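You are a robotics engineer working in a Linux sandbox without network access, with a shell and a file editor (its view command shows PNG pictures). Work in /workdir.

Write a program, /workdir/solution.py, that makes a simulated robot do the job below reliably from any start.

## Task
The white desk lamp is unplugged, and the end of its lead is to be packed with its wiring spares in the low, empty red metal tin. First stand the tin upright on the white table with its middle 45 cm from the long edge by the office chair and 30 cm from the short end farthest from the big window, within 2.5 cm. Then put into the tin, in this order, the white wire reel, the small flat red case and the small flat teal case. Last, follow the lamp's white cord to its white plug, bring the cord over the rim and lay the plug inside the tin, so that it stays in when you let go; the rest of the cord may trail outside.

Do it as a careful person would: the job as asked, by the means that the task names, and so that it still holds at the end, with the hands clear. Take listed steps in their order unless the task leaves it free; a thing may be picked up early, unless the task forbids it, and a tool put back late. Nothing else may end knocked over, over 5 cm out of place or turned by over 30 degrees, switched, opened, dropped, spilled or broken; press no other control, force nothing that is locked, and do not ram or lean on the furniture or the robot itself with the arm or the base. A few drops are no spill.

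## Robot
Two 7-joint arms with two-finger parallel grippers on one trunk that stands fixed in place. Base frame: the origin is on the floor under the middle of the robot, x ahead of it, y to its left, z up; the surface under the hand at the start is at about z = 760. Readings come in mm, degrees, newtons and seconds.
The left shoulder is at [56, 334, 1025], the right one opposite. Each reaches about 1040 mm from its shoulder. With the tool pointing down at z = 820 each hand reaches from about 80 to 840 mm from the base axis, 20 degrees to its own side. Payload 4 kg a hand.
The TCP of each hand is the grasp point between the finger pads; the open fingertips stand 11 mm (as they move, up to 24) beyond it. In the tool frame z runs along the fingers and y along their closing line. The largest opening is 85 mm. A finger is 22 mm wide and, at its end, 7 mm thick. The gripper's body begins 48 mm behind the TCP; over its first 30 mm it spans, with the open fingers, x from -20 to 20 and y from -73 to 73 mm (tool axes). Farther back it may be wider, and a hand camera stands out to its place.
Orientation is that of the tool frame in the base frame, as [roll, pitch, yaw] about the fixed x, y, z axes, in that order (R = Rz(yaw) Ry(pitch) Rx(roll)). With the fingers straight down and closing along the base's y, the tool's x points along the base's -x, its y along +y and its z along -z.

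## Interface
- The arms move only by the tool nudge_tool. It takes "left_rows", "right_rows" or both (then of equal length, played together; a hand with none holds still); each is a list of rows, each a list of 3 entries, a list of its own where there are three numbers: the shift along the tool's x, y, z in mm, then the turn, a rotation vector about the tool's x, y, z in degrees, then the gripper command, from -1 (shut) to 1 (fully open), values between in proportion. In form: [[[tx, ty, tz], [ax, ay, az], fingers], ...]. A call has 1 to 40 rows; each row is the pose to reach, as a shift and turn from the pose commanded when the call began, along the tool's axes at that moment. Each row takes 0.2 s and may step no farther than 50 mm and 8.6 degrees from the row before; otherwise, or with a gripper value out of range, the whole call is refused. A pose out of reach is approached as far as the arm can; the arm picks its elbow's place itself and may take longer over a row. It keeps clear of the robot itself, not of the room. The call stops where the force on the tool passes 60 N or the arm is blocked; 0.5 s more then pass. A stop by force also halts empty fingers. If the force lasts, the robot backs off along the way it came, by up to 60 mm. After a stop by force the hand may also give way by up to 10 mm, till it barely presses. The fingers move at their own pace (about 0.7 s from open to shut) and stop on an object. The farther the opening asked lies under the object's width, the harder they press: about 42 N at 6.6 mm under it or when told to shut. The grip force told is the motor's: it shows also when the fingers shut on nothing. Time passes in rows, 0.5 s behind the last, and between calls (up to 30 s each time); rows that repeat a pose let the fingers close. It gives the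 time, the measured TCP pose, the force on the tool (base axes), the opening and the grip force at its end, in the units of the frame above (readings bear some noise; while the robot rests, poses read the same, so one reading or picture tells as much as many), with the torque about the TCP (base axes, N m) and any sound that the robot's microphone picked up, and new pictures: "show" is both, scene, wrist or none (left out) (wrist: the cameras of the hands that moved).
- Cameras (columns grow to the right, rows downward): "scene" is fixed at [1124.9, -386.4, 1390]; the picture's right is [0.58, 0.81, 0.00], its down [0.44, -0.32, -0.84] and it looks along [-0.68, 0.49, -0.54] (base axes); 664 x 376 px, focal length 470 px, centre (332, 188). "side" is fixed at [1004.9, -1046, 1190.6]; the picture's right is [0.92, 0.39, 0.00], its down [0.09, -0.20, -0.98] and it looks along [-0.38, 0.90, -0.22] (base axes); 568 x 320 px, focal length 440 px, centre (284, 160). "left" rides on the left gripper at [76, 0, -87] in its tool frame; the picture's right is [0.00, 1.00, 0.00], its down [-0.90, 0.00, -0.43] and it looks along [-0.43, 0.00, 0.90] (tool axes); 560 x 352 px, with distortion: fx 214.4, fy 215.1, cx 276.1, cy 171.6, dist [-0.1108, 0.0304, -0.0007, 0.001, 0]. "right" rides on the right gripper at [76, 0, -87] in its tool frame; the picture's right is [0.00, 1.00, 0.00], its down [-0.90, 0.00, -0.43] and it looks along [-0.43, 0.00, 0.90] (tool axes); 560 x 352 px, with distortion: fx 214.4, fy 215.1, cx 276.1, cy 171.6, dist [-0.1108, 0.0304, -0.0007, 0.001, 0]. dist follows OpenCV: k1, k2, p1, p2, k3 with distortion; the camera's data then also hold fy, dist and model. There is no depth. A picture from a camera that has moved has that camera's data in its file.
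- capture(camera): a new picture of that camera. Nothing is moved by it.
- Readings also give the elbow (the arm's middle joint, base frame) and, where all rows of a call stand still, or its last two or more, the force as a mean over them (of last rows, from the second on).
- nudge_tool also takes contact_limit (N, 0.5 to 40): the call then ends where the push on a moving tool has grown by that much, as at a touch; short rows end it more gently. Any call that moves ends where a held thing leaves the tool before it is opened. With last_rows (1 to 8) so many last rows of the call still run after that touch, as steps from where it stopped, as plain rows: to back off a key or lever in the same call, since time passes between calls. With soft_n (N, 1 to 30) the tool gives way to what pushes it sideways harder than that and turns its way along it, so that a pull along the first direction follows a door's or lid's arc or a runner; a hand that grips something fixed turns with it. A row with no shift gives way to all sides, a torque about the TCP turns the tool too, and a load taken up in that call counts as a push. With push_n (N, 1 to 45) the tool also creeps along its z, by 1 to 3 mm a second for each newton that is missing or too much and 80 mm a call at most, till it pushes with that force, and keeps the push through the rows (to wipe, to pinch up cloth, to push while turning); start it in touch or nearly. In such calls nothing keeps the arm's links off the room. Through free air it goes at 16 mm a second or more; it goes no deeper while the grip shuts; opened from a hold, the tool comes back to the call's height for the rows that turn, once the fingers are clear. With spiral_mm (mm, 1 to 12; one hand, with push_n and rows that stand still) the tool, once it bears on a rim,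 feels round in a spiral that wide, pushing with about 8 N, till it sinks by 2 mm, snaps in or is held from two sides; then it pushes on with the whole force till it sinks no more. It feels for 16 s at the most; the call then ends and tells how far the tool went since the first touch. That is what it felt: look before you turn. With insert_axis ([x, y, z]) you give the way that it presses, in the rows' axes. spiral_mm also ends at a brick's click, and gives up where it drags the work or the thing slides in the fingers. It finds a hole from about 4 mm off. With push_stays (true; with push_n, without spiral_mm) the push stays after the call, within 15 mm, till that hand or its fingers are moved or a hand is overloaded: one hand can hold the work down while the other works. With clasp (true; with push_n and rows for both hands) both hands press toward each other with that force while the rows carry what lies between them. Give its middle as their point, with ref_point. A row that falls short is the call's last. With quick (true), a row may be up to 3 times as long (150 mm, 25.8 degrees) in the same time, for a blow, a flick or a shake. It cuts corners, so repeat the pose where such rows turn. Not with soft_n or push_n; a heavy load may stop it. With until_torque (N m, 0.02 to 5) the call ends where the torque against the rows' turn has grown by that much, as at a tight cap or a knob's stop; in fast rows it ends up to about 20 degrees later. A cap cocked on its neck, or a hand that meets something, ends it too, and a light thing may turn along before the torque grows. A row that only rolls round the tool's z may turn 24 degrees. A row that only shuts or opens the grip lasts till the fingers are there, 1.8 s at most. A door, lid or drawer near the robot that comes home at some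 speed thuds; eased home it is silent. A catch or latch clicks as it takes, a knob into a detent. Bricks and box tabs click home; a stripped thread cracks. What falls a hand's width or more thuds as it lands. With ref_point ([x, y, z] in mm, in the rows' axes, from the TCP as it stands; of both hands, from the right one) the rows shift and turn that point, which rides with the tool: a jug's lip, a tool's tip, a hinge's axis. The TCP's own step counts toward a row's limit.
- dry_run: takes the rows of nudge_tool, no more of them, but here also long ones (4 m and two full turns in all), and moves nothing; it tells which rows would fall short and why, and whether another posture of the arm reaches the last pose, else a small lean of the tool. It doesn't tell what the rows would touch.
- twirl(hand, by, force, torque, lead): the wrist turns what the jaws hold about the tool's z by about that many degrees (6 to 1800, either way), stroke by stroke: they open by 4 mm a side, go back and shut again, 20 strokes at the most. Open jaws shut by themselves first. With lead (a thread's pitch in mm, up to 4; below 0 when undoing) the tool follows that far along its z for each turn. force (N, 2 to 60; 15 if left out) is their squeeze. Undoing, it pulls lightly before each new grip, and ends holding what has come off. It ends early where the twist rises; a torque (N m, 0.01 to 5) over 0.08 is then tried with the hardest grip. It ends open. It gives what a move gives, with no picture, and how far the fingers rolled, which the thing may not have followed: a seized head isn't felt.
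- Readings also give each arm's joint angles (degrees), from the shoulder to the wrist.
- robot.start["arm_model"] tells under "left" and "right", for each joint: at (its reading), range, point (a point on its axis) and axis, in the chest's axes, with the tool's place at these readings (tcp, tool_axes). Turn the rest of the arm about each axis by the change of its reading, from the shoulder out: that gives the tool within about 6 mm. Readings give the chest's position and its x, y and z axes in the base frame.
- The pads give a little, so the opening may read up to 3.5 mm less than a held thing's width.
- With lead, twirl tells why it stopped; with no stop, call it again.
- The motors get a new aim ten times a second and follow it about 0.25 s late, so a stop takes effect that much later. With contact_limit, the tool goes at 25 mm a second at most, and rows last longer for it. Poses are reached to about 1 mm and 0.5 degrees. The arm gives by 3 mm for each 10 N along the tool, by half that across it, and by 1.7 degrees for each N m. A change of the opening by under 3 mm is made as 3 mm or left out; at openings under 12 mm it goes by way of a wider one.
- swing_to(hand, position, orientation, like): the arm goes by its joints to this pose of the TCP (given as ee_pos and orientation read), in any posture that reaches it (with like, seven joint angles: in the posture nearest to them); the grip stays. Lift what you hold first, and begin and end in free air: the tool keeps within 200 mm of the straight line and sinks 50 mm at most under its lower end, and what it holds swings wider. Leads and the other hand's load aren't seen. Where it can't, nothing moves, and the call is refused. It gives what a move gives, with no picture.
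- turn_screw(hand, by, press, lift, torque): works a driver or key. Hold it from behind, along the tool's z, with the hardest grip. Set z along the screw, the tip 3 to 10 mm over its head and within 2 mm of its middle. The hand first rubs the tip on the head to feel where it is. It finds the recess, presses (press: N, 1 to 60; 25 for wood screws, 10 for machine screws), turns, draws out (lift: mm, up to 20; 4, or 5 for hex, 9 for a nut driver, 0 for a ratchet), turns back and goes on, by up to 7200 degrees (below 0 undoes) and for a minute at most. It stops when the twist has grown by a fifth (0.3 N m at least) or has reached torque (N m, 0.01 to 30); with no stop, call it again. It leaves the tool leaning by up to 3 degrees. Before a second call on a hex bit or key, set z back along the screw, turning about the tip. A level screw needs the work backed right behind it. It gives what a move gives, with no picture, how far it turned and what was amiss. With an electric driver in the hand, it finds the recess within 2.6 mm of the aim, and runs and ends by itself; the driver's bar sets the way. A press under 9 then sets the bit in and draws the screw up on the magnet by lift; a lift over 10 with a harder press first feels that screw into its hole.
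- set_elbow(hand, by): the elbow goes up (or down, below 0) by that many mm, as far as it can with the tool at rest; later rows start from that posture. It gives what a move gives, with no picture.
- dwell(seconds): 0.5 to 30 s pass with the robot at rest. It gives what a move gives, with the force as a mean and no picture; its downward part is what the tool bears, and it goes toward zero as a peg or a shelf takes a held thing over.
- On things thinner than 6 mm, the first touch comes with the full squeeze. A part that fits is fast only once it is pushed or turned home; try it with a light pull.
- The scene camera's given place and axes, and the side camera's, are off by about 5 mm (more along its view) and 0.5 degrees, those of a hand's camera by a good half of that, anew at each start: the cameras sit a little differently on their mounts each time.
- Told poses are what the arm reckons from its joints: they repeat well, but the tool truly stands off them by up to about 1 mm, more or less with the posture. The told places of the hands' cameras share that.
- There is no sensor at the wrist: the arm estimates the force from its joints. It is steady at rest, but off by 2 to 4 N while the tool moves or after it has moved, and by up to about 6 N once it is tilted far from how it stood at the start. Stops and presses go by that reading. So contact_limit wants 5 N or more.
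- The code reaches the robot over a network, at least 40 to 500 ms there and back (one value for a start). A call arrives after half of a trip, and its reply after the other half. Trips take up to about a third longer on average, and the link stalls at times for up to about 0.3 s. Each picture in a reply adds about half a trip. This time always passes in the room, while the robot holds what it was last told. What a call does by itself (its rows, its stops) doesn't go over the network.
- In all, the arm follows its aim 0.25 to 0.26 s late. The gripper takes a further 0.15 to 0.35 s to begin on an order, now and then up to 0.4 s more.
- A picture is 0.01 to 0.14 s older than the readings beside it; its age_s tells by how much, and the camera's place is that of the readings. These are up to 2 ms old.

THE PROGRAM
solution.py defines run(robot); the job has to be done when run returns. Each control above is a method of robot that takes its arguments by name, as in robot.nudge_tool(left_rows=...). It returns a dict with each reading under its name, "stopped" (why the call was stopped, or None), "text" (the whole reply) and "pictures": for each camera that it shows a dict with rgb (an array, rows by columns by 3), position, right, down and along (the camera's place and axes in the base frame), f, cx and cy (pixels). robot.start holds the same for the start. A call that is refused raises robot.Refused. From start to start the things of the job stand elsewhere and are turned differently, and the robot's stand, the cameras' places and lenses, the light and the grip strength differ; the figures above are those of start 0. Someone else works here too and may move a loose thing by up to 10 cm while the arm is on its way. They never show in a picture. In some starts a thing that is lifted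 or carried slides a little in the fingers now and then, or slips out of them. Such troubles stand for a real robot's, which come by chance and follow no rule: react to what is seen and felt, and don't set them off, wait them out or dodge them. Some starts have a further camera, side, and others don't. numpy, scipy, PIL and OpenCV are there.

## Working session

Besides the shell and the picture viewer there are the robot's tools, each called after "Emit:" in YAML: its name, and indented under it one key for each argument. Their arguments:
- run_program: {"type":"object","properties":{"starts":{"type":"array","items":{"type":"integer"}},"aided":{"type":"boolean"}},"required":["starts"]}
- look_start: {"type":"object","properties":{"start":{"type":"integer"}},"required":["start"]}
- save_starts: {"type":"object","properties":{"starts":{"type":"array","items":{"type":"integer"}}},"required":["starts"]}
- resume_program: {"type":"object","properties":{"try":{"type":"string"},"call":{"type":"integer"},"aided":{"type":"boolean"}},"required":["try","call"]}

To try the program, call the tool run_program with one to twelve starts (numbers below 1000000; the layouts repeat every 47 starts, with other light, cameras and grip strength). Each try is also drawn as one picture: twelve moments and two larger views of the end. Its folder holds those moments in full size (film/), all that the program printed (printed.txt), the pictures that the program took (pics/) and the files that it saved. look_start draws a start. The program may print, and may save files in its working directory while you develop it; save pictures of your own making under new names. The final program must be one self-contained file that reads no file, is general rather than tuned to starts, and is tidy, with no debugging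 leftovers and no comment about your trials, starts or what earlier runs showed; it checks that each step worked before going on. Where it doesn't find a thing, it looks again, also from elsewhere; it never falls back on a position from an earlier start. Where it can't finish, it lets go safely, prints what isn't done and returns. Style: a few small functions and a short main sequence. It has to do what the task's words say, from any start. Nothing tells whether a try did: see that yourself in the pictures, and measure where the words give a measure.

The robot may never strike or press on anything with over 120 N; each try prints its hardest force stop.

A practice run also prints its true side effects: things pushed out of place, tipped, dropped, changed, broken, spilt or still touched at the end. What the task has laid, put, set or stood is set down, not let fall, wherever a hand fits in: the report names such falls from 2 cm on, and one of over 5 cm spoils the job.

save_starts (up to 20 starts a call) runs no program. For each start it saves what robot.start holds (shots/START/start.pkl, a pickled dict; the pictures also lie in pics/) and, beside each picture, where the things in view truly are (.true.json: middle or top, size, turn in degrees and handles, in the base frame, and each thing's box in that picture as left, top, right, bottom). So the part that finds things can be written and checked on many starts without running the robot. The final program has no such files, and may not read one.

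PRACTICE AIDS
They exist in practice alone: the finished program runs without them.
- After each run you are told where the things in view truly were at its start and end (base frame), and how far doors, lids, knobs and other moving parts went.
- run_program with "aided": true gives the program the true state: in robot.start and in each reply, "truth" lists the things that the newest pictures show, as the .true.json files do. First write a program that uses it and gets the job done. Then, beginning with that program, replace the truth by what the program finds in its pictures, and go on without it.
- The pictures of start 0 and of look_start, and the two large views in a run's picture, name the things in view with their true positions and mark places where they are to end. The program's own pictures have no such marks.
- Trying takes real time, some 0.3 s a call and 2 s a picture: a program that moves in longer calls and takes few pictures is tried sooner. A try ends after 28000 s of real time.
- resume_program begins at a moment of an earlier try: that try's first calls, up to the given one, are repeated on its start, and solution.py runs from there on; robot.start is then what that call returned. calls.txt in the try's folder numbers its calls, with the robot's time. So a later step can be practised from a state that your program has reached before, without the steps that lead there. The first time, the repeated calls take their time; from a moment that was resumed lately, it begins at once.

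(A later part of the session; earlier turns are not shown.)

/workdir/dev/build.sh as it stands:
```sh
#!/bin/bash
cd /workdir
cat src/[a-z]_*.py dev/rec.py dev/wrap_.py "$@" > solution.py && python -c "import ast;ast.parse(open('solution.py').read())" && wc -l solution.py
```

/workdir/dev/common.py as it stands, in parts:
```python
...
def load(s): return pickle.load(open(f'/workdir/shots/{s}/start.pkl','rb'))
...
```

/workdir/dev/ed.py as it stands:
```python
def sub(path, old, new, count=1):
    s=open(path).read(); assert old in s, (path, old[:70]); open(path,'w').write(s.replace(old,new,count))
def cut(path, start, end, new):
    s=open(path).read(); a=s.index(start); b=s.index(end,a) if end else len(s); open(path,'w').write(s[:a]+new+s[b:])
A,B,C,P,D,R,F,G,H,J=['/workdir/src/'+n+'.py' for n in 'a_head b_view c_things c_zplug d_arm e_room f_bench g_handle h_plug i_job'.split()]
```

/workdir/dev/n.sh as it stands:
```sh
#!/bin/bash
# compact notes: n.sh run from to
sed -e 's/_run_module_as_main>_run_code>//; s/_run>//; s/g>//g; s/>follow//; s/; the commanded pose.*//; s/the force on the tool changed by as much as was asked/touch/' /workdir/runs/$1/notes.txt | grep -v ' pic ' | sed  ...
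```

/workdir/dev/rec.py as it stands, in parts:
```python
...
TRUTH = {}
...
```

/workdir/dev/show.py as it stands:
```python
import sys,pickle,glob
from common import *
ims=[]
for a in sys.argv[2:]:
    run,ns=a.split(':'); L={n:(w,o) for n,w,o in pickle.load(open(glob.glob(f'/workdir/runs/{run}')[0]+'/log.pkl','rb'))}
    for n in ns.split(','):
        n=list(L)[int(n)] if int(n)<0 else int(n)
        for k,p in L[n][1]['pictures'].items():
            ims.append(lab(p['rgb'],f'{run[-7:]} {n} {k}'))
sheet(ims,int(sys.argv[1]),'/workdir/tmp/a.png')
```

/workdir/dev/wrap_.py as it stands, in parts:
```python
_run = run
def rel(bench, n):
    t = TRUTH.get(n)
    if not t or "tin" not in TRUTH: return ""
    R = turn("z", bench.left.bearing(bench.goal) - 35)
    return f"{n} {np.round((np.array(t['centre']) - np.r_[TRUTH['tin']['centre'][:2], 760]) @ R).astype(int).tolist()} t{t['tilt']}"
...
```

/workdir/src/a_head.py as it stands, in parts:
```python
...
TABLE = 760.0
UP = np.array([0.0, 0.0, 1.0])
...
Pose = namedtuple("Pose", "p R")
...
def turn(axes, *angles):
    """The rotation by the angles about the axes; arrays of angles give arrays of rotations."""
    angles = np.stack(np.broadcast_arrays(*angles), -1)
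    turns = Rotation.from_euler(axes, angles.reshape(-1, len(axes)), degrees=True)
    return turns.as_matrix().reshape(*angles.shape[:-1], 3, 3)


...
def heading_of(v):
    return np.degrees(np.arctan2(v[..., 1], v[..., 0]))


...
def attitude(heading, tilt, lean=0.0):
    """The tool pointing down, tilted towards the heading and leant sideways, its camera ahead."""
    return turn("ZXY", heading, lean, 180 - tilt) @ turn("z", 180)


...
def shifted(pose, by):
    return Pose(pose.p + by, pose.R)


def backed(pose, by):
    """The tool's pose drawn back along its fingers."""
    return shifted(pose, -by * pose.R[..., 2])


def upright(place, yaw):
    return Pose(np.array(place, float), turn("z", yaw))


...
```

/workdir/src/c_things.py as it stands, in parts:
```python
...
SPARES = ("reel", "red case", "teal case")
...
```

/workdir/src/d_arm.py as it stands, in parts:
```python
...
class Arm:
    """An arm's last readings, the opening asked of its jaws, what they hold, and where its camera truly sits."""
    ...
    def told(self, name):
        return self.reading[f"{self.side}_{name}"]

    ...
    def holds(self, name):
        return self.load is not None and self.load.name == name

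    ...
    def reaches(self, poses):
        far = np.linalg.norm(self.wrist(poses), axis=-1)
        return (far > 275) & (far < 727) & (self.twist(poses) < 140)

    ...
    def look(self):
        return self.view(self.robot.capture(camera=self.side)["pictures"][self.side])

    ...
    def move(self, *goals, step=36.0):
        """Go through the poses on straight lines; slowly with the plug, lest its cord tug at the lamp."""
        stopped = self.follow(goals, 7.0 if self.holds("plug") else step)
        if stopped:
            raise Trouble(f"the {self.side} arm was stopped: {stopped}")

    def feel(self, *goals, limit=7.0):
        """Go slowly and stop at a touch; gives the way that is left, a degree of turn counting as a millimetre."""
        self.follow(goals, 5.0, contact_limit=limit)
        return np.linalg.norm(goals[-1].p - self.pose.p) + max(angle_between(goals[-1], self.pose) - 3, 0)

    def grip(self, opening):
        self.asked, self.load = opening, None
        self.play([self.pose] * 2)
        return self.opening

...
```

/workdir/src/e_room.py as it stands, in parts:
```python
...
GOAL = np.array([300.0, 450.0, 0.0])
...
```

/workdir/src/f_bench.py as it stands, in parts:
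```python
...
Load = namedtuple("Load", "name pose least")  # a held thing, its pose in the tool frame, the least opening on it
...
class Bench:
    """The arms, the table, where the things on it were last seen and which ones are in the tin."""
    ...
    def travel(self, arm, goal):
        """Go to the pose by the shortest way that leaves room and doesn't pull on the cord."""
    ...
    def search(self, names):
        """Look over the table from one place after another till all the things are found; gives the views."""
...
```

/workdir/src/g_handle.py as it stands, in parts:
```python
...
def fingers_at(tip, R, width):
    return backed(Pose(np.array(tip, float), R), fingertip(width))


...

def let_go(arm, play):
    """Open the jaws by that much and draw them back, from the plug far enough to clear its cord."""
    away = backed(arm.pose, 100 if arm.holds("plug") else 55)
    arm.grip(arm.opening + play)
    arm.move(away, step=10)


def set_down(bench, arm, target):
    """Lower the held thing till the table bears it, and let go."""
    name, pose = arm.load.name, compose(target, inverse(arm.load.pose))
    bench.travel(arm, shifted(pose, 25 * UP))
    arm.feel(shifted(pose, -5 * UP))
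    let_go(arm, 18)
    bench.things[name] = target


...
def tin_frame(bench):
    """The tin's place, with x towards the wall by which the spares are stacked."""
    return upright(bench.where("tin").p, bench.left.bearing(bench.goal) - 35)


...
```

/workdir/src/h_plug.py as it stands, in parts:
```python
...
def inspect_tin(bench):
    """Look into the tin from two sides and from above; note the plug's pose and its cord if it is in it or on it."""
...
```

```bash
cd /workdir/dev; cat res_lib.py; echo ----; cat res7.py; echo ----; ls res*; sed -n '233,237p' ../runs/045_start403/calls.txt | cut -c1-120
```

```text
TOPS = [(1082, -474), (1153, -403), (1117, -438), (1117, -367), (1082, -403), (1153, -474)]
def make_bench(robot):
    bench = Bench.__new__(Bench)
    bench.left, bench.right = Arm(robot, "left"), Arm(robot, "right")
    bench.things, bench.lost, bench.packed, bench.cord, bench.layings, bench.mendings, bench.surveyed = {}, {}, list(SPARES), np.zeros((0, 3)), 0, 0, True
    bench.berths = []; bench.balked = []; bench.tugged = True
    bench.left.look(); robot.capture(camera="scene")
    R = turn("z", -45); tin = np.r_[TRUTH["tin"]["centre"][:2], TABLE]
    bench.table = Pose(tin - R @ GOAL, R); bench.things["tin"] = upright(tin, 0)
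    bench.things["plug"] = upright(TRUTH["plug"]["centre"], 0)
    return bench
def tell(robot, bench, tag):
    print(tag, rel(bench, "plug"), "tin", np.round(np.array(TRUTH["tin"]["centre"][:2]) - bench.goal[:2]), "lamp", TRUTH.get("desk lamp", {}).get("yaw"))
def experiment(robot, berths):
    global plug_berths
    bench, every = make_bench(robot), plug_berths
    for yaw, dip, roll in berths:
        def narrow(bench, plug):
            R = turn("ZYX", *np.array(list(product((yaw,), (-dip,), (roll - 10, roll, roll + 10)))).T)
            h = np.maximum(berth_heights(R), [[56], [64]]).ravel(); R = np.tile(R, (2, 1, 1))
            b = compose(tin_frame(bench), Pose((h[:, None] + 3) * UP + [GAP, 0, 0], R))
            return [(Pose(b.p[i], b.R[i]), h[i] - 50 + 5 * (i % 3 != 1)) for i in range(6)]
        try:
            recover(bench)
            plug = fresh_plug(bench)
            plug_berths = narrow
            plan = None if at_tin(bench, plug) else plan_laying(bench)
            if at_tin(bench, plug):
                fetch_plug(bench); fresh_plug(bench); plan = plan_laying(bench)
            if plan is None: print(yaw, dip, roll, "no plan"); continue
            take(bench, "plug", plan); lower_plug(bench, plan); inspect_tin(bench); robot.capture(camera="scene")
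            tell(robot, bench, f"{yaw} {dip} {roll} mark {plan.mark:.0f}")
        except Trouble as t: print(yaw, dip, roll, t)
----
def state(robot, bench, tag):
    p = bench.things["plug"]; robot.capture(camera="scene")
    print(tag, ((p.p - bench.table.p) @ bench.table.R).round(), "boot", round(wrap(heading_of(p.R[:, 0]) + 45)), "pitch", round(np.degrees(np.arcsin(p.R[2, 0]))), "up", p.R[2, 2].round(1), "lamp", TRUTH.get("desk lamp", {}).get("yaw", 0) + 45)
def turn_by(bench, deg):
    plug = bench.things["plug"]
    flat = turn("ZY", heading_of(plug.R[:, 0]), 15)
    targets = [(Pose(bench.spot(x, y, 32), turn("z", deg + d) @ flat), abs(d) / 2) for d in range(-20, 21, 10) for x, y in [(200, 630), (215, 610), (190, 650)]]
    plan = plan_move(bench, "plug", plug_grips(bench), targets, [bench.left])
    if plan is None: raise Trouble("no plan")
    print("   aim", round(wrap(heading_of(plan.target.R[:, 0]) + 45)), "mark", round(plan.mark))
    take(bench, "plug", plan); set_down(bench, plan.arm, plan.target)
def RESUME(robot):
    bench = make_bench(robot); bench.lost = {}
    x = TRUTH["tin"]["centre"]; steps = STEPS
    for deg in steps + [None]:
        try:
            recover(bench); fresh_plug(bench); state(robot, bench, f"next {deg}")
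            v = bench.look_at(bench.spot(260, 660), 75, 330); cv2.imwrite(f"top{robot.n:03d}.png", v.picture["rgb"][:, :, ::-1])
            if deg: turn_by(bench, deg)
        except Trouble as t: print(t)
----
res1.py
res2.py
res3.py
res4.py
res5.py
res6.py
res7.py
res_lib.py
233 410.8 s nudge_tool
234 412.4 s nudge_tool
235 415.0 s nudge_tool
236 417.1 s nudge_tool
237 420.7 s nudge_tool
```

```bash
cd /workdir/dev; cat > res8.py <<'E'
_B = []
_init = Bench.__init__
def _binit(self, robot):
    self.left, self.right = Arm(robot, "left"), Arm(robot, "right")
    self.things, self.lost, self.packed, self.cord, self.layings, self.mendings, self.surveyed = {}, {}, list(SPARES), np.zeros((0, 3)), LAYINGS, 0, True
    self.berths = []; self.balked = []; self.tugged = True
    self.left.asked = self.left.opening
    self.left.look(); robot.capture(camera="scene")
    R = turn("z", -45); tin = np.r_[TRUTH["tin"]["centre"][:2], TABLE]; base = np.array([749.2, 70.8, TABLE])
    goal = GOAL_AT if GOAL_AT is not None else base + 35.355 * np.round((tin - base) / 35.355)
    self.table = Pose(goal - R @ GOAL, R); self.things["tin"] = upright(tin, 0); _B.append(self)
Bench.__init__ = _binit
def RESUME(robot):
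    _run(robot); robot.capture(camera="scene"); b = _B[0]
    print("END", rel(b, "plug"), "lamp", TRUTH.get("desk lamp", {}).get("yaw", 999) + 45, "layings", b.layings)
LAYINGS, GOAL_AT = 1, None
E
bash build.sh dev/res8.py
```

```text
1617 solution.py
```

Emit:
resume_program:
  try: "045_start403"
  call: 235
  aided: true

```text
start 403: the program ran to its end; ended at 553 s after 63 calls; force stops 0; side effects: none; picture: runs/046_start403/film.png
truly, at the start (base frame, mm): scrap tin middle [538.0, 76.0, 790.0], turned 180.0 degrees; art table top top [1082.0, -403.0, 760.0], turned -45.0 degrees; wire reel middle [593.0, -261.0, 770.0], turned -9.0 degrees; clip case middle [675.0, -12.0, 767.0], turned -164.0 degrees; washer case middle [832.0, -151.0, 767.0], turned -143.0 degrees; desk lamp plug middle [889.0, 147.0, 779.0], turned -136.0 degrees
truly, at the end (base frame, mm): scrap tin middle [749.0, 145.0, 790.0], turned -163.0 degrees; art table top top [1082.0, -403.0, 760.0], turned -45.0 degrees; wire reel middle [757.0, 135.0, 774.0], turned -38.0 degrees; clip case middle [756.0, 136.0, 791.0], turned -141.0 degrees; washer case middle [760.0, 136.0, 805.0], turned -142.0 degrees; desk lamp plug middle [755.0, 167.0, 819.0], turned -158.0 degrees
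truly, parts that move: desk lamp head turns from 0 (shut) to 70 (open) degrees: -0 at the start, -0 to -0 on the way, -0 at the end; desk lamp switch slides from 0 (shut) to 16 (open) mm: 0 at the start, 0 to 0 on the way, 0 at the end; stapler arm turns from 0 (shut) to 9 (open) degrees: -0 at the start, -0 to -0 on the way, -0 at the end
Trouble in laying the plug into the tin: the plug doesn't lie down in the tin.
The tin stands at its place, packed.
END plug [-13, 19, 59] t10 lamp 5.0 layings 2
```

```bash
cd /workdir; bash dev/n.sh 046_start403 | grep -E 'plan.*strain|in tin|^short|TROUBLE|^   plug \[' | sed -E "s/in tin: reel.*teal case \[[^]]*\] t[0-9]+/in tin:/" | cut -c1-200
```

```text
   in tin: plug [32, 5, 61] t13 tin-goal [-1.2  2.5] tilt 0
   plug in tin [31.1  4.2 65.9] body [28.7  3.4 75.1] cord [-1.   0.1 -0.2] top [-0.2 -0.1  1. ] 155.8 white [100.]
   plan ('left', 60, 8.3, [277.0, 454.0, 59.0], 'mark', -15.7) side askew 0 tip 0,-4 tilt 27 lean -7 twist 44 gap 15 BERTH yaw 90 dip 15 roll 0 tilt 3 lean 0 twist 126 strain 80
short 26.6 predicted 51.6
   in tin: plug [-13, 19, 59] t10 tin-goal [-0.2  3.5] tilt 0
   plug in tin [-13.3  18.6  62.5] body [-12.2  16.9  71.7] cord [-1.   0.3  0.2] top [ 0.1 -0.2  1. ] 201.9 white [100.]
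TROUBLE the plug doesn't lie down in the tin
   in tin: plug [-13, 19, 59] t10 tin-goal [-0.2  3.5] tilt 0
   plug in tin [-13.7  19.   61.9] body [-12.4  17.2  71.1] cord [-0.9  0.3  0.2] top [ 0.1 -0.2  1. ] 206.5 white [100.]
```

```bash
cd /workdir/dev; grep ' pic ' ../runs/046_start403/notes.txt | awk '{printf "%s ", $1}'; python - <<'E'
import pickle
L=pickle.load(open('/workdir/runs/046_start403/log.pkl','rb'))
for n,w,o in L[:4]:
    print(n,[ (t['name'],t['centre'],t['tilt']) for t in o.get('truth',[]) if 'plug' in t['name']])
E
bash n.sh 046_start403 | grep -E 'let_go|feel' | cut -c1-170
```

```text
1 2 7 13 16 18 22 27 30 39 45 48 52 58 61 63 1 [('desk lamp plug', [726.0, 171.0, 913.0], 10)]
2 [('desk lamp plug', [726.0, 171.0, 913.0], 10)]
7 [('desk lamp plug', [772.0, 122.0, 821.0], 13)]
13 [('desk lamp plug', [772.0, 122.0, 821.0], 13)]
21 attempt>lay_plutake>feel l t 470.4 [761.5, 131.6, 859.0] [-172.5, -25.8, -60.0] F [2.2, -0.2, -0.7] w 59.9 0.1 [23, 54, 28, 67, -51, 50, 79] 1271  
29 attempt>lay_plulower_plufeel l t 484.7 [730.2, 159.9, 861.7] [-179.9, 3.2, -140.6] F [0.7, -0.6, 0.9] w 35.9 34.5 [23, 63, 27, 38, -22, 80, 134] 1215 stopped in row 8 
32 attempt>lay_plulower_plulet_go>grip l t 486.9 [730.4, 159.7, 862.9] [-180.0, 3.2, -140.1] F [-0.1, 0.1, 0.1] w 44.0 0.2 [23, 63, 27, 38, -22, 80, 133] 1215  
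33 lay_plulower_plulet_go>move l t 489.5 [725.4, 156.0, 962.1] [-179.9, 3.3, -140.6] F [1.6, -1.8, -2.6] w 44.0 0.1 [20, 60, 26, 24, -20, 96, 131] 1230  
```

```bash
cd /workdir/dev; python show.py 3 046_start403:1,2,7,27,30,45
```

```text
(no output)
```

View /workdir/tmp/a.png

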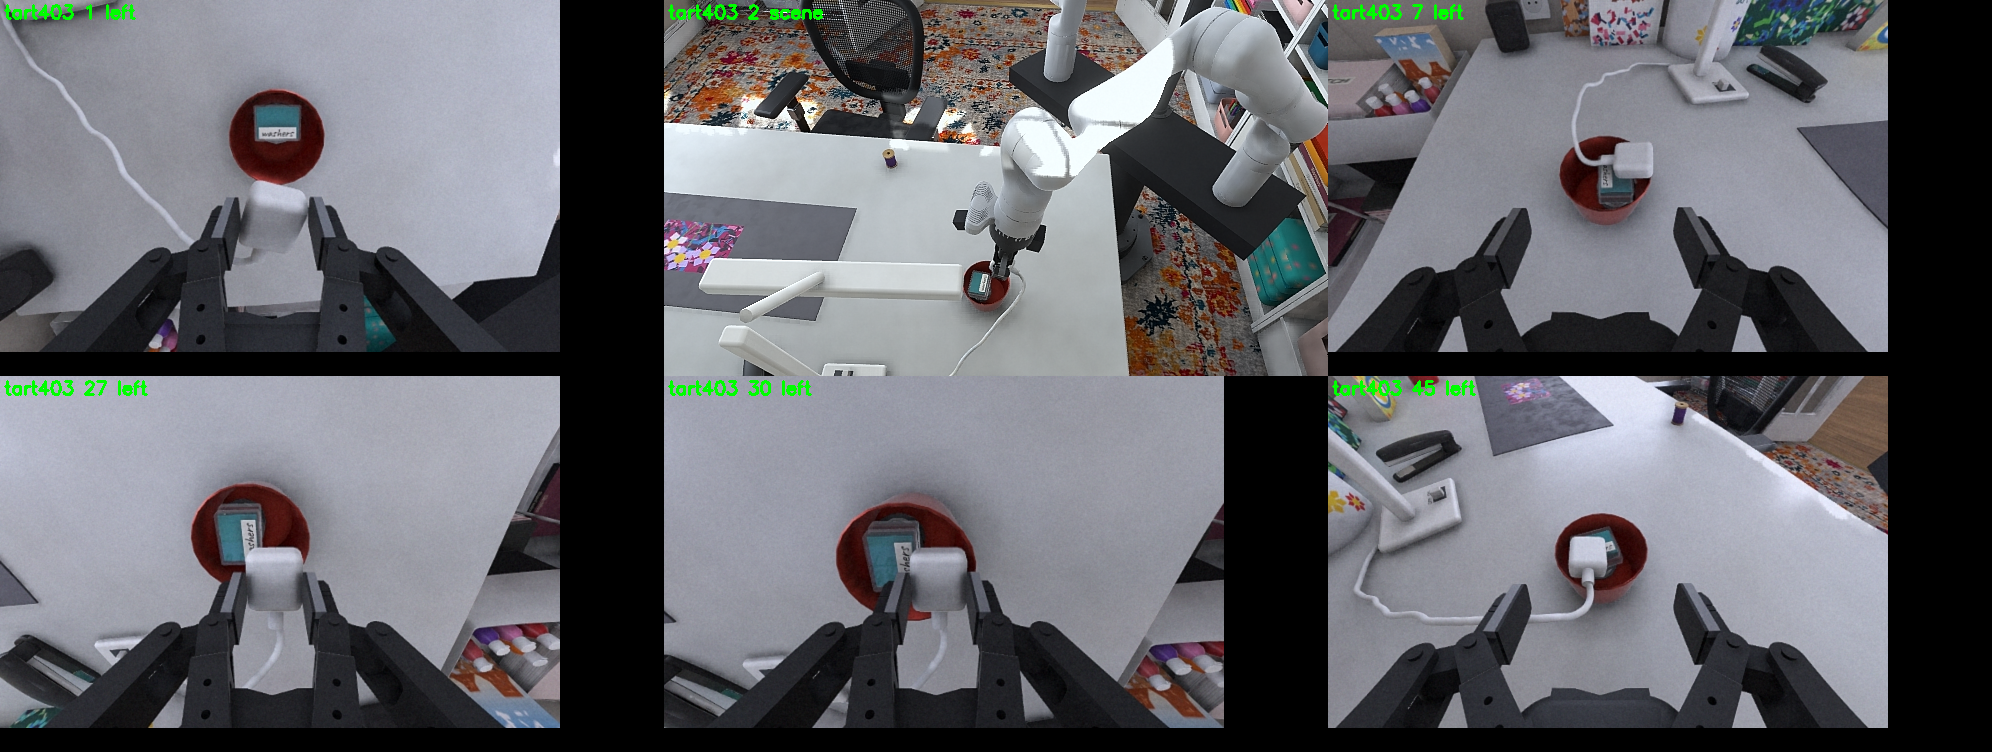

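```bash
cd /workdir; cat > dev/mine5.py <<'E'
import glob,re,collections
n=collections.Counter()
for d in sorted(glob.glob('/workdir/runs/03[2-9]*')+glob.glob('/workdir/runs/04[1-5]*')):
    try: L=[l for l in open(d+'/notes.txt').read().split('\n') if ' pic ' not in l]
    except: continue
    for i,l in enumerate(L[:-1]):
        if 'let_go>grip' in l:
            w=[tuple(map(float,re.search(r" w ([\d.]+) ([\d.]+)",x).groups())) for x in (L[i-1] if ' w ' in L[i-1] else l,l,L[i+1] if ' w ' in L[i+1] else l)]
            k=re.search(r"(\w+)>let_go",l)[1]; n[k]+=1
            if max(w[1][1],w[2][1])>0.9: print(d[-12:],l.split()[0],k,w,[re.search(r"plug \[.*?\] t\d+",x)[0] for x in L[i+1:i+32] if 'in tin:' in x and 'plug [' in x][:1])
print(n)
E
python dev/mine5.py
```

```text
038_start235 185 lower_plug [(36.0, 36.0), (42.5, 5.3), (41.2, 2.6)] ['plug [-129, 35, 19] t63']
038_start240 163 lower_plug [(36.0, 39.8), (44.4, 1.0), (43.9, 0.0)] ['plug [-18, -9, 54] t0']
039_start293 169 lower_plug [(36.1, 38.4), (44.9, 1.0), (44.4, 0.0)] ['plug [-16, -2, 55] t24']
042_start383 137 lower_plug [(24.0, 36.6), (32.4, 1.2), (32.0, 0.1)] ['plug [-15, 22, 78] t103']
042_start387 176 lower_plug [(36.0, 43.7), (44.3, 1.5), (44.0, 0.0)] ['plug [-30, -5, 61] t11']
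045_start403 234 lower_plug [(35.9, 35.1), (44.0, 9.9), (43.7, 9.1)] ['plug [-56, -14, 65] t85']
045_start434 169 lower_plug [(35.9, 38.3), (44.5, 1.4), (43.9, 0.0)] ['plug [-29, -5, 60] t10']
045_start524 139 lower_plug [(24.5, 45.1), (33.5, 1.8), (31.3, 5.3)] ['plug [-19, 30, 67] t70']
Counter({'set_down': 329, 'lower_spare': 144, 'pack': 138, 'lower_plug': 131, 'tow_plug': 4})
```

```bash
cd /workdir/dev; python - <<'E'
from ed import *
cut(G,'def let_go(arm, play):','def set_down','''def let_go(arm, play):
    """Open the jaws by that much, and again while the thing wedges in them; draw them back, clear of any cord."""
    away = backed(arm.pose, 100 if arm.holds("plug") else 55)
    for _ in range(3):
        arm.grip(arm.opening + play)
        if arm.told("grasp_force") < 1.2:
            break
    arm.move(away, step=10)


''')
E
grep -n "def let_go" -A14 ../src/g_handle.py; cat > /tmp/steps.py <<'E'
_R = RESUME
def RESUME(robot):
    arm = Arm(robot, "left"); arm.asked = 0; arm.load = Load("plug", upright((0, 0, 0), 0), 5)
    let_go(arm, 8); robot.start = arm.reading
    _R(robot)
E
bash build.sh dev/res8.py /tmp/steps.py
```

```text
101:def let_go(arm, play):
102-    """Open the jaws by that much, and again while the thing wedges in them; draw them back, clear of any cord."""
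103-    away = backed(arm.pose, 100 if arm.holds("plug") else 55)
104-    for _ in range(3):
105-        arm.grip(arm.opening + play)
106-        if arm.told("grasp_force") < 1.2:
107-            break
108-    arm.move(away, step=10)
109-
110-
111-def set_down(bench, arm, target):
112-    """Lower the held thing till the table bears it, and let go."""
113-    name, pose = arm.load.name, compose(target, inverse(arm.load.pose))
114-    bench.travel(arm, shifted(pose, 25 * UP))
115-    arm.feel(shifted(pose, -5 * UP))
1625 solution.py
```

Emit:
resume_program:
  try: "045_start403"
  call: 233
  aided: true

```text
start 403: the program ran to its end; ended at 448 s after 21 calls; force stops 0; side effects: none; picture: runs/047_start403/film.png
truly, at the start (base frame, mm): scrap tin middle [538.0, 76.0, 790.0], turned 180.0 degrees; art table top top [1082.0, -403.0, 760.0], turned -45.0 degrees; wire reel middle [593.0, -261.0, 770.0], turned -9.0 degrees; clip case middle [675.0, -12.0, 767.0], turned -164.0 degrees; washer case middle [832.0, -151.0, 767.0], turned -143.0 degrees; desk lamp plug middle [889.0, 147.0, 779.0], turned -136.0 degrees
truly, at the end (base frame, mm): scrap tin middle [738.0, 148.0, 790.0], turned -176.0 degrees; art table top top [1082.0, -403.0, 760.0], turned -45.0 degrees; wire reel middle [744.0, 135.0, 774.0], turned -51.0 degrees; clip case middle [744.0, 136.0, 791.0], turned -154.0 degrees; washer case middle [745.0, 133.0, 805.0], turned -153.0 degrees; desk lamp plug middle [738.0, 166.0, 810.0], turned -172.0 degrees
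truly, parts that move: desk lamp head turns from 0 (shut) to 70 (open) degrees: -0 at the start, -0 to -0 on the way, -0 at the end; desk lamp switch slides from 0 (shut) to 16 (open) mm: 0 at the start, 0 to 0 on the way, 0 at the end; stapler arm turns from 0 (shut) to 9 (open) degrees: -0 at the start, -0 to -0 on the way, -0 at the end
The tin stands at its place, packed.
END plug [-14, 11, 50] t17 lamp 2.0 layings 1
```

```bash
cd /workdir; python - <<'E'
import cv2,numpy as np
a=cv2.imread('runs/047_start403/film.png')[600:1000,0:640]
b=cv2.imread('runs/045_start430/film.png')[600:1000,0:640]
cv2.imwrite('tmp/a.png',np.vstack([cv2.resize(a[250:360,100:640],None,fx=2.5,fy=2.5,interpolation=cv2.INTER_CUBIC),cv2.resize(b[170:280,100:640],None,fx=2.5,fy=2.5,interpolation=cv2.INTER_CUBIC)]))
E
sed -n 1,40p src/c_things.py; sed -n 1,22p src/c_zplug.py
```

```text
# ---------------------------------------------------------------- finding the tin, the reel and the cases

def circle(radius, height, count, sense=1.0):
    """Edge points and their outward normals, as rows of six."""
    angles = np.linspace(0, 2 * np.pi, count, endpoint=False)
    out = np.c_[np.cos(angles), np.sin(angles), 0 * angles]
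    return np.c_[radius * out + height * UP, sense * out]


def line(start, end, normal, count):
    return np.c_[np.linspace(start, end, count), np.tile(normal, (count, 1))]


REEL_EDGES = np.r_[circle(7.3, 20, 20, -1), circle(23.8, 20, 24)]
CASE_EDGES = np.concatenate(
    [line((17.5, -21, 7), (17.5, 21, 7), (1, 0, 0), 10), line((-3.2, -18, 14), (-3.2, 18, 14), (-1, 0, 0), 8)]
    + [line((-1, 23.4 * side, 7), (15, 23.4 * side, 7), (0, side, 0), 5) for side in (-1, 1)]
    + [line((-14, 20 * side, 14), (-6, 20 * side, 14), (0, -side, 0), 3) for side in (-1, 1)]
    + [line((-14, 23.6 * side, 7), (-6, 23.6 * side, 7), (0, side, 0), 3) for side in (-1, 1)])

# The map in which a thing shows, its spot there (radii of a disc and a ring, and which is brighter), its edges,
# its half sizes, the rounding of its corners, its width in the jaws and the score from which a fit is trusted.
Kind = namedtuple("Kind", "tone spot edges half rounding width sure")
KINDS = {
    "tin": Kind("red", (42, 64, 80, 1), circle(49.5, 60, 48), (50, 50, 30), 50, 6, 0.6),
    "reel": Kind("pale", (6, 11, 21, -1), REEL_EDGES, (24, 24, 10), 24, 48, 0.8),
    "red case": Kind("red", (12, 34, 42, 1), CASE_EDGES, (19, 25, 7), 2, 50, 0.63),
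    "teal case": Kind("teal", (12, 34, 42, 1), CASE_EDGES, (19, 25, 7), 2, 50, 0.56),
    "plug": Kind("grey", None, None, (22, 22, 22), 10, 36, 1.35),
}
SPARES = ("reel", "red case", "teal case")


def spots(view, image, spot, height, table, area, count):
    """The places on the table where a disc stands out most from the ring round it."""
    u, v = np.meshgrid(np.arange(-40, area[0] + 40, 2.0), np.arange(-40, area[1] + 40, 2.0))
    points = table.p + np.stack([u, v, 0 * u + height], -1) @ table.R.T
    plan = sample(image, view.project(points))
    behind = view.eye + (points - view.eye) * (view.eye[2] - TABLE) / (view.eye[2] - TABLE - height)

# ---------------------------------------------------------------- finding the plug

PLUG_HALF, PLUG_BEVEL = np.array([19.8, 17.7, 12.0]), 5.5
PLUG_CORE = PLUG_HALF - PLUG_BEVEL
PLUG_BALLS = np.array([(*(corner * PLUG_CORE), PLUG_BEVEL) for corner in product((-1, 1), repeat=3)]
                      + [(0, 9.5, -29, 2), (0, -9.5, -29, 2), (30, 0, 2.5, 4), (45, 0, 2.5, 2)])


def cordless(view, place):
    """The brightness map with bright lines as thin as the cord wiped out."""
    size = 2 * int(4 / view.millimetres(place) + 0.5) + 1
    image = cv2.morphologyEx(view.grey, cv2.MORPH_OPEN, cv2.getStructuringElement(cv2.MORPH_ELLIPSE, (size, size)))
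    return np.where(view.hidden, np.float32(np.nan), cv2.GaussianBlur(image, (0, 0), 0.6))


def box_outline(C, R, eye):
    """The six edges that bound the plug's body as seen from the eye: middles, half lengths, normals and shares."""
    sight, axes = unit(C - eye)[:, None], R.transpose(0, 2, 1)
    normals = unit(np.cross(axes, sight))
    normals = np.concatenate([normals, -normals], 1)
    middles = C[:, None] + (np.sign(np.round(normals @ R, 4)) * PLUG_CORE) @ axes + PLUG_BEVEL * normals
```

View /workdir/tmp/a.png

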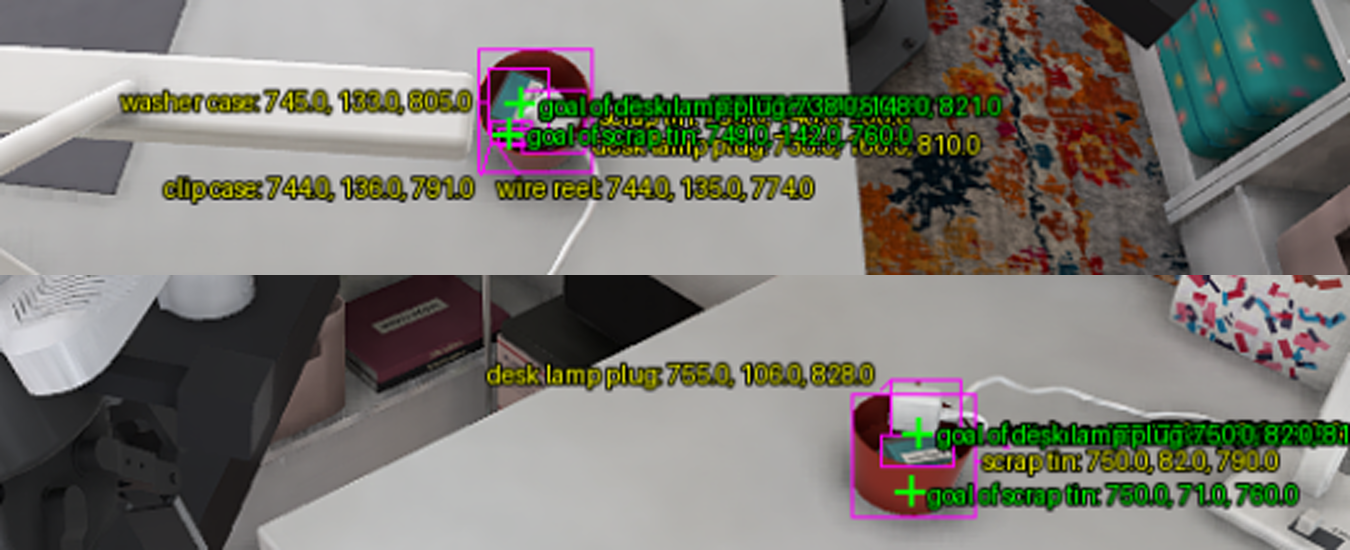

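```bash
cd /workdir/dev; cat > /tmp/steps.py <<'E'
def press(bench, limit, aside=0):
    arm, plug = bench.left, bench.things["plug"]
    heading = heading_of(tin_frame(bench).R[:, 0])
    top = np.r_[plug.p[:2], TABLE + 56] - aside * plug.R[:, 0] * [1, 1, 0]
    R = attitude(heading, 14)
    for tilt in range(8, 40):
        R = attitude(heading, tilt)
        if arm.reaches(fingers_at(top + 60 * UP, R, 8)): break
    low = fingers_at(top, R, 8)
    bench.travel(arm, shifted(low, (plug.p[2] + 40 - top[2]) * UP)); arm.grip(8)
    short = arm.feel(low, limit=limit); arm.look(); robot = arm.robot
    print("  pressed", limit, "tilt", tilt, "tip z", round(56 + short), rel(bench, "plug"))
    arm.move(shifted(arm.pose, 50 * UP), step=10)
def RESUME(robot):
    b = Bench(robot); inspect_tin(b); print("BEFORE", rel(b, "plug"), (b.things["plug"].R[:, 0] @ tin_frame(b).R).round(1), (b.things["plug"].R[:, 2] @ tin_frame(b).R).round(1))
    for limit, aside in ((6, 6), (12, 6), (12, 0)):
        press(b, limit, aside); inspect_tin(b)
        print("AFTER", rel(b, "plug"), rel(b, "teal case"), "tin", np.round(np.array(TRUTH["tin"]["centre"][:2]) - b.goal[:2]))
E
bash build.sh dev/res8.py /tmp/steps.py; cd ..; for r in 045_start430 045_start635 045_start480 045_start588 042_start381 042_start387; do tail -1 runs/$r/calls.txt; done
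```

```text
1638 solution.py
240 535.5 s capture
264 466.0 s capture
199 374.8 s capture
261 553.1 s capture
153 286.4 s capture
193 331.5 s capture
```

Emit:
resume_program:
  try: "045_start480"
  call: 199
  aided: true

```text
start 480: the program ran to its end; ended at 520 s after 72 calls; force stops 0; side effects: none; picture: runs/048_start480/film.png
truly, at the start (base frame, mm): scrap tin middle [721.0, -74.0, 790.0], turned -10.0 degrees; art table top top [1117.0, -438.0, 760.0], turned -45.0 degrees; wire reel middle [586.0, -276.0, 770.0], turned -26.0 degrees; clip case middle [495.0, 197.0, 767.0], turned 62.0 degrees; washer case middle [598.0, -152.0, 767.0], turned -25.0 degrees; desk lamp plug middle [932.0, 107.0, 779.0], turned 32.0 degrees; thread spool middle [750.0, -354.0, 782.0], turned -45.0 degrees
truly, at the end (base frame, mm): scrap tin middle [782.0, 103.0, 790.0], turned -6.0 degrees; art table top top [1117.0, -438.0, 760.0], turned -45.0 degrees; wire reel middle [786.0, 93.0, 774.0], turned -46.0 degrees; clip case middle [787.0, 91.0, 791.0], turned 21.0 degrees; washer case middle [788.0, 88.0, 805.0], turned 21.0 degrees; desk lamp plug middle [793.0, 129.0, 819.0], turned 91.0 degrees; desk lamp cord middle [922.0, 190.0, 797.0]; desk lamp head middle [1013.0, 28.0, 1062.0], turned to -0.0 degrees (shut 0.0, open 70.0); desk lamp middle [1098.0, 106.0, 980.0], turned -29.0 degrees; desk lamp switch middle [1088.0, 68.0, 784.0], slid to 0.0 (shut 0.0, open 16.0)
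truly, parts that move: desk lamp head turns from 0 (shut) to 70 (open) degrees: -0 at the start, -0 to -0 on the way, -0 at the end; desk lamp switch slides from 0 (shut) to 16 (open) mm: 0 at the start, 0 to 0 on the way, 0 at the end; stapler arm turns from 0 (shut) to 9 (open) degrees: -0 at the start, -0 to -0 on the way, -0 at the end
BEFORE plug [-17, 24, 60] t11 [0.6 0.8 0.1] [-0.1 -0.   1. ]
  pressed 6 tilt 12 tip z 84 plug [-15, 24, 59] t13
AFTER plug [-15, 24, 59] t14 teal case [16, -4, 45] t0 tin [-3. -3.]
  pressed 12 tilt 12 tip z 84 plug [-15, 24, 58] t15
AFTER plug [-14, 25, 59] t14 teal case [16, -4, 45] t0 tin [-4. -3.]
  pressed 12 tilt 13 tip z 85 plug [-14, 25, 58] t15
AFTER plug [-14, 25, 59] t17 teal case [16, -4, 45] t0 tin [-3. -3.]
```

Emit:
resume_program:
  try: "045_start430"
  call: 240
  aided: true

```text
start 430: the program ran to its end; ended at 717 s after 76 calls; force stops 0; side effects: none; picture: runs/049_start430/film.png
truly, at the start (base frame, mm): scrap tin middle [350.0, -46.0, 790.0], turned 5.0 degrees; art table top top [1082.0, -473.0, 760.0], turned -45.0 degrees; wire reel middle [721.0, -114.0, 770.0], turned 37.0 degrees; clip case middle [612.0, -141.0, 767.0], turned -63.0 degrees; washer case middle [600.0, -33.0, 767.0], turned 80.0 degrees; desk lamp plug middle [925.0, 390.0, 781.0], turned -135.0 degrees; thread spool middle [714.0, -389.0, 782.0], turned -45.0 degrees
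truly, at the end (base frame, mm): scrap tin middle [751.0, 81.0, 790.0], turned 39.0 degrees; art table top top [1082.0, -473.0, 760.0], turned -45.0 degrees; wire reel middle [756.0, 69.0, 774.0], turned -2.0 degrees; clip case middle [755.0, 69.0, 791.0], turned -158.0 degrees; washer case middle [757.0, 66.0, 805.0], turned 19.0 degrees; desk lamp plug middle [757.0, 105.0, 828.0], turned 108.0 degrees; desk lamp cord middle [915.0, 158.0, 794.0]; desk lamp head middle [979.0, 23.0, 1062.0], turned to -0.0 degrees (shut 0.0, open 70.0); desk lamp middle [1082.0, 75.0, 980.0], turned -45.0 degrees; desk lamp switch middle [1062.0, 41.0, 784.0], slid to 0.0 (shut 0.0, open 16.0)
truly, parts that move: desk lamp head turns from 0 (shut) to 70 (open) degrees: -0 at the start, -0 to -0 on the way, -0 at the end; desk lamp switch slides from 0 (shut) to 16 (open) mm: 0 at the start, 0 to 0 on the way, 0 at the end
BEFORE plug [-17, 18, 68] t85 [0.7 0.7 0. ] [ 0.7 -0.7  0.1]
  pressed 6 tilt 8 tip z 86 plug [-17, 18, 67] t83
AFTER plug [-16, 18, 68] t85 teal case [16, -3, 45] t0 tin [ 1. 11.]
  pressed 12 tilt 8 tip z 86 plug [-16, 18, 67] t83
AFTER plug [-16, 18, 68] t85 teal case [16, -3, 45] t0 tin [ 1. 10.]
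  pressed 12 tilt 8 tip z 87 plug [-16, 18, 67] t83
AFTER plug [-16, 18, 68] t85 teal case [16, -3, 45] t0 tin [ 2. 10.]
```

Emit:
resume_program:
  try: "042_start381"
  call: 153
  aided: true

```text
start 381: the program ran to its end; ended at 426 s after 67 calls; force stops 0; side effects: none; picture: runs/050_start381/film.png
truly, at the start (base frame, mm): scrap tin middle [685.0, 129.0, 790.0], turned -138.0 degrees; wire reel middle [585.0, -216.0, 770.0], turned 135.0 degrees; clip case middle [704.0, -100.0, 767.0], turned -28.0 degrees; washer case middle [835.0, -172.0, 767.0], turned 95.0 degrees; desk lamp plug middle [752.0, 320.0, 781.0], turned 106.0 degrees
truly, at the end (base frame, mm): scrap tin middle [827.0, 78.0, 790.0], turned -133.0 degrees; wire reel middle [838.0, 70.0, 774.0], turned 145.0 degrees; clip case middle [836.0, 70.0, 791.0], turned 57.0 degrees; washer case middle [842.0, 71.0, 807.0], turned 68.0 degrees; desk lamp plug middle [809.0, 89.0, 806.0], turned 158.0 degrees; desk lamp cord middle [993.0, 200.0, 792.0]; desk lamp head middle [1049.0, 23.0, 1062.0], turned to -0.0 degrees (shut 0.0, open 70.0); desk lamp middle [1153.0, 74.0, 980.0], turned -45.0 degrees; desk lamp switch middle [1133.0, 41.0, 784.0], slid to 0.0 (shut 0.0, open 16.0)
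truly, parts that move: desk lamp head turns from 0 (shut) to 70 (open) degrees: -0 at the start, -0 to -0 on the way, -0 at the end; desk lamp switch slides from 0 (shut) to 16 (open) mm: 0 at the start, 0 to 0 on the way, 0 at the end
BEFORE plug [-26, -3, 57] t24 [-0.5  0.9 -0. ] [0.3 0.2 0.9]
  pressed 6 tilt 18 tip z 85 plug [-26, -3, 57] t24
AFTER plug [-26, -3, 57] t24 teal case [15, 4, 45] t0 tin [1. 1.]
  pressed 12 tilt 18 tip z 82 plug [-24, -7, 55] t22
AFTER plug [-24, -7, 55] t23 teal case [14, 6, 45] t0 tin [6. 5.]
  pressed 12 tilt 19 tip z 72 plug [-19, -7, 46] t12
AFTER plug [-19, -8, 46] t13 teal case [14, 8, 47] t7 tin [7. 7.]
```

Emit:
resume_program:
  try: "042_start387"
  call: 193
  aided: true

```text
start 387: the program ran to its end; ended at 478 s after 75 calls; force stops 0; side effects: none; picture: runs/051_start387/film.png
truly, at the start (base frame, mm): scrap tin middle [520.0, 30.0, 790.0], turned 158.0 degrees; art table top top [1082.0, -403.0, 760.0], turned -45.0 degrees; wire reel middle [328.0, -3.0, 770.0], turned 134.0 degrees; clip case middle [492.0, -164.0, 767.0], turned -59.0 degrees; washer case middle [777.0, -194.0, 767.0], turned 50.0 degrees; desk lamp plug middle [773.0, 272.0, 781.0], turned 72.0 degrees
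truly, at the end (base frame, mm): scrap tin middle [750.0, 147.0, 790.0], turned 175.0 degrees; art table top top [1082.0, -403.0, 760.0], turned -45.0 degrees; wire reel middle [758.0, 136.0, 774.0], turned 136.0 degrees; clip case middle [759.0, 138.0, 791.0], turned -136.0 degrees; washer case middle [760.0, 136.0, 805.0], turned 44.0 degrees; desk lamp plug middle [728.0, 166.0, 820.0], turned 76.0 degrees; desk lamp cord middle [930.0, 241.0, 800.0]; desk lamp head middle [979.0, 93.0, 1062.0], turned to -0.0 degrees (shut 0.0, open 70.0); desk lamp middle [1082.0, 145.0, 980.0], turned -45.0 degrees; desk lamp switch middle [1062.0, 112.0, 784.0], slid to 0.0 (shut 0.0, open 16.0)
truly, parts that move: desk lamp head turns from 0 (shut) to 70 (open) degrees: -0 at the start, -0 to -0 on the way, -0 at the end; desk lamp switch slides from 0 (shut) to 16 (open) mm: 0 at the start, 0 to 0 on the way, 0 at the end
BEFORE plug [-30, -5, 61] t11 [ 0.8  0.6 -0.1] [-0.   0.1  1. ]
  pressed 6 tilt 8 tip z 86 plug [-29, -4, 60] t10
AFTER plug [-29, -4, 60] t10 teal case [15, 1, 45] t0 tin [1. 5.]
  pressed 12 tilt 8 tip z 86 plug [-29, -4, 60] t11
AFTER plug [-29, -4, 60] t10 teal case [15, 1, 45] t0 tin [1. 5.]
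  pressed 12 tilt 8 tip z 85 plug [-29, -4, 60] t10
AFTER plug [-29, -5, 60] t10 teal case [15, 1, 45] t0 tin [1. 5.]
```

```bash
cd /workdir; cat runs/03[5-9]*/printed.txt runs/04[0125]*/printed.txt | grep Trouble | sed -E 's/[0-9]+ mm/N mm/; s/(reel|red case|teal case)/X/g' | cut -c1-130 | sort | uniq -c | sort -rn; ls -d runs/03[5-9]* runs/04[0125]* | wc -l; grep -l "is not to be seen\|met something\|was stopped" runs/03[5-9]*/printed.txt runs/04[0125]*/printed.txt
```

```text
     41 Trouble in laying the plug into the tin: the plug doesn't lie down in the tin.
     22 Trouble in standing the tin at its place: the tin isn't as it was last seen.
     21 Trouble in putting the X into the tin: the X left the fingers.
     15 Trouble in laying the plug into the tin: the grip on the plug is N mm wide.
     14 Trouble in putting the X into the tin: the X isn't as it was last seen.
     11 Trouble in laying the plug into the tin: the plug left the fingers.
     10 Trouble in laying the plug into the tin: the plug lies askew in the fingers.
      8 Trouble in laying the plug into the tin: the hand can't get at the plug.
      6 Trouble in standing the tin at its place: the tin left the fingers.
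      5 Trouble in laying the plug into the tin: the fingers met something at the plug.
      4 Trouble in standing the tin at its place: the fingers met something at the tin.
      4 Trouble in laying the plug into the tin: the tin isn't as it was last seen.
      4 Trouble in laying the plug into the tin: the plug doesn't go down into the tin.
      2 Trouble in putting the X into the tin: the fingers met something at the X.
      2 Trouble in laying the plug into the tin: row 1 steps farther than a row can; nothing moved.
      1 Trouble in laying the plug into the tin: the plug is not to be seen.
88
runs/038_start270/printed.txt
runs/040_start350/printed.txt
runs/041_start447/printed.txt
runs/042_start384/printed.txt
runs/045_start403/printed.txt
```

```bash
cd /workdir; grep -c "row 1 steps\|can't get at the plug" runs/03[5-9]*/printed.txt runs/04[0125]*/printed.txt | grep -v ':0'; for r in 038_start270 041_start447 042_start384; do echo == $r; grep -v ' pic ' runs/$r/notes.txt | grep -B2 "met something" | sed -e 's/_run_module_as_main>_run_code>//; s/_run>//; s/g>//g; s/>follow//; s/; the commanded pose.*//; s/the force on the tool changed by as much as was asked/touch/' | cut -c1-200 | head -8; done; cat runs/040_start350/printed.txt
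```

```text
runs/036_start195/printed.txt:2
runs/040_start353/printed.txt:8
== 038_start270
239 attempt>stand_tin>take>move l t 388.1 [714.5, 110.6, 872.9] [170.9, -14.8, -12.9] F [1.4, 0.8, -0.9] w 19.5 0.1 [7, 51, -16, 64, 5, 51, -4] 1290  
240 attempt>stand_tin>take>feel l t 389.9 [719.0, 106.6, 854.4] [170.9, -14.8, -12.9] F [-0.6, -0.4, 2.4] w 19.5 0.1 [8, 53, -16, 63, 5, 50, -4] 1279 stopped in row 6 (left hand): touch
TROUBLE the fingers met something at the tin
--
244 attempt>stand_tin>take>move l t 394.4 [716.2, 108.4, 873.5] [171.0, -15.0, -12.8] F [1.7, 0.0, -0.6] w 20.1 0.0 [8, 51, -16, 63, 5, 51, -5] 1290  
245 attempt>stand_tin>take>feel l t 396.2 [720.0, 105.2, 854.6] [171.0, -15.0, -12.8] F [0.8, 1.8, -1.4] w 20.1 0.0 [8, 53, -15, 63, 5, 49, -5] 1279 stopped in row 6 (left hand): touch
TROUBLE the fingers met something at the tin
--
== 041_start447
82 attempt>pack>take>move l t 130.9 [778.8, -18.0, 824.8] [179.9, -26.3, -61.0] F [0.5, 2.0, -2.3] w 71.9 0.1 [16, 68, -12, 38, -8, 55, 46] 1183  
83 attempt>pack>take>feel l t 133.6 [789.5, -34.6, 792.2] [-179.8, -26.2, -61.2] F [1.5, 0.8, 0.9] w 71.9 0.1 [18, 73, -11, 31, -7, 56, 45] 1146 stopped in row 9 (left hand): touch
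TROUBLE the fingers met something at the teal case
== 042_start384
156 lay_plufetch_plutake>move l t 306.0 [992.4, 434.2, 844.0] [-135.0, -42.2, -53.7] F [1.9, 0.0, -1.4] w 30.1 0.0 [-13, 73, -15, 46, 38, 4, 16] 1150  
157 lay_plufetch_plutake>feel l t 308.6 [1030.2, 434.2, 826.5] [-134.2, -42.3, -53.8] F [-0.2, -2.4, 4.6] w 30.4 1.2 [-13, 83, -26, 28, 38, 13, 26] 1081  
TROUBLE the fingers met something at the plug
--
176 lay_plufetch_plutake>move l t 344.3 [990.1, 435.3, 814.9] [-129.7, -50.0, -42.4] F [-0.4, -2.8, -0.2] w 54.2 0.1 [5, 76, 21, 52, -25, -10, 33] 1123  
177 lay_plufetch_plutake>feel l t 346.9 [1026.6, 444.1, 805.0] [-128.6, -49.9, -43.5] F [-2.5, -0.7, 2.1] w 54.9 1.7 [5, 84, 31, 36, -32, -1, 31] 1065  
TROUBLE the fingers met something at the plug
--
Trouble in putting the reel into the tin: the fingers met something at the reel.
Trouble in putting the reel into the tin: the reel isn't as it was last seen.
The tin stands at its place, packed.
```

```bash
cd /workdir; bash dev/n.sh 036_start195 | grep -B3 "row 1 steps" | cut -c1-220; diff <(sed -n '/def play/,/def raise_elbow/p' runs/036_start195/solution.py) <(sed -n '/def play/,/def raise_elbow/p' src/d_arm.py)
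```

```text
271 lay_plufetch_plutake>grip l t 548.4 [755.7, 160.4, 904.6] [-178.2, -41.5, -47.9] F [-4.7, 1.3, -1.4] w 60.4 0.0 [-29, 84, -100, 80, -89, -59, 175] 1071  
272 lay_plufetch_plutake>move l t 550.1 [758.7, 159.8, 901.6] [-178.3, -41.5, -47.9] F [-3.7, 1.8, -0.3] w 60.4 0.0 [-29, 84, -99, 79, -90, -58, 176] 1073  
273 lay_plufetch_plutake>feel l t 551.3 [762.9, 160.2, 898.0] [-178.3, -41.5, -47.4] F [-2.3, 2.3, -0.9] w 60.4 0.0 [-29, 84, -98, 78, -90, -58, 176] 1072  
TROUBLE row 1 steps farther than a row can; nothing moved
--
318 lay_plufetch_plutake>grip l t 642.0 [745.2, 189.9, 930.3] [178.5, -44.2, -44.5] F [-4.0, 2.9, 0.0] w 60.4 0.1 [-34, 86, -105, 82, -90, -62, 176] 1061  
319 lay_plufetch_plutake>move l t 643.0 [747.1, 189.7, 929.2] [178.5, -44.2, -44.1] F [-2.8, 1.4, -1.0] w 60.4 0.1 [-34, 86, -105, 82, -90, -61, 175] 1061  
320 lay_plufetch_plutake>feel l t 644.3 [751.1, 188.7, 925.8] [178.4, -44.2, -44.0] F [-3.7, 1.2, -1.1] w 60.4 0.1 [-33, 88, -108, 82, -87, -64, 176] 1044  
TROUBLE row 1 steps farther than a row can; nothing moved
```

```bash
cd /workdir; cat > dev/mine6.py <<'E'
import glob,re,collections
for d in sorted(glob.glob('/workdir/runs/03[5-9]*')+glob.glob('/workdir/runs/04[1-5]*')):
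    try: L=[l for l in open(d+'/notes.txt').read().split('\n') if ' pic ' not in l]
    except: continue
    hits=[];fm=(0,0)
    for l in L:
        m=re.search(r"^(\d+) .* F \[(.*?)\] w [\d.]+ [\d.]+ \[([^\]]*)\]",l)
        if m:
            j=[int(x) for x in m[3].split(',')]; f=sum(float(x)**2 for x in m[2].split(','))**.5
            fm=max(fm,(round(f),int(m[1])))
            if j[5]<-20 or abs(j[6])>170 or abs(j[4])>150: hits.append((int(m[1]),j[4:]))
    if hits or fm[0]>14: print(d[-12:],len(hits),hits[:1],hits[-1:],'Fmax',fm)
E
python dev/mine6.py
```

```text
036_start162 17 [(155, [134, -44, -143])] [(176, [165, -66, -172])] Fmax (4, 114)
036_start170 2 [(182, [-29, -22, 58])] [(184, [-30, -22, 58])] Fmax (7, 126)
036_start195 53 [(256, [-100, -62, 70])] [(321, [-123, -98, 107])] Fmax (7, 253)
037_start220 15 [(56, [-131, -61, 146])] [(88, [-165, -65, 155])] Fmax (6, 196)
038_start235 15 [(215, [-55, -22, 71])] [(237, [-153, -69, 142])] Fmax (6, 39)
038_start265 39 [(133, [-133, -66, 175])] [(181, [-158, -66, 148])] Fmax (7, 44)
045_start403 3 [(153, [-31, -26, 37])] [(155, [-33, -21, 37])] Fmax (8, 335)
```

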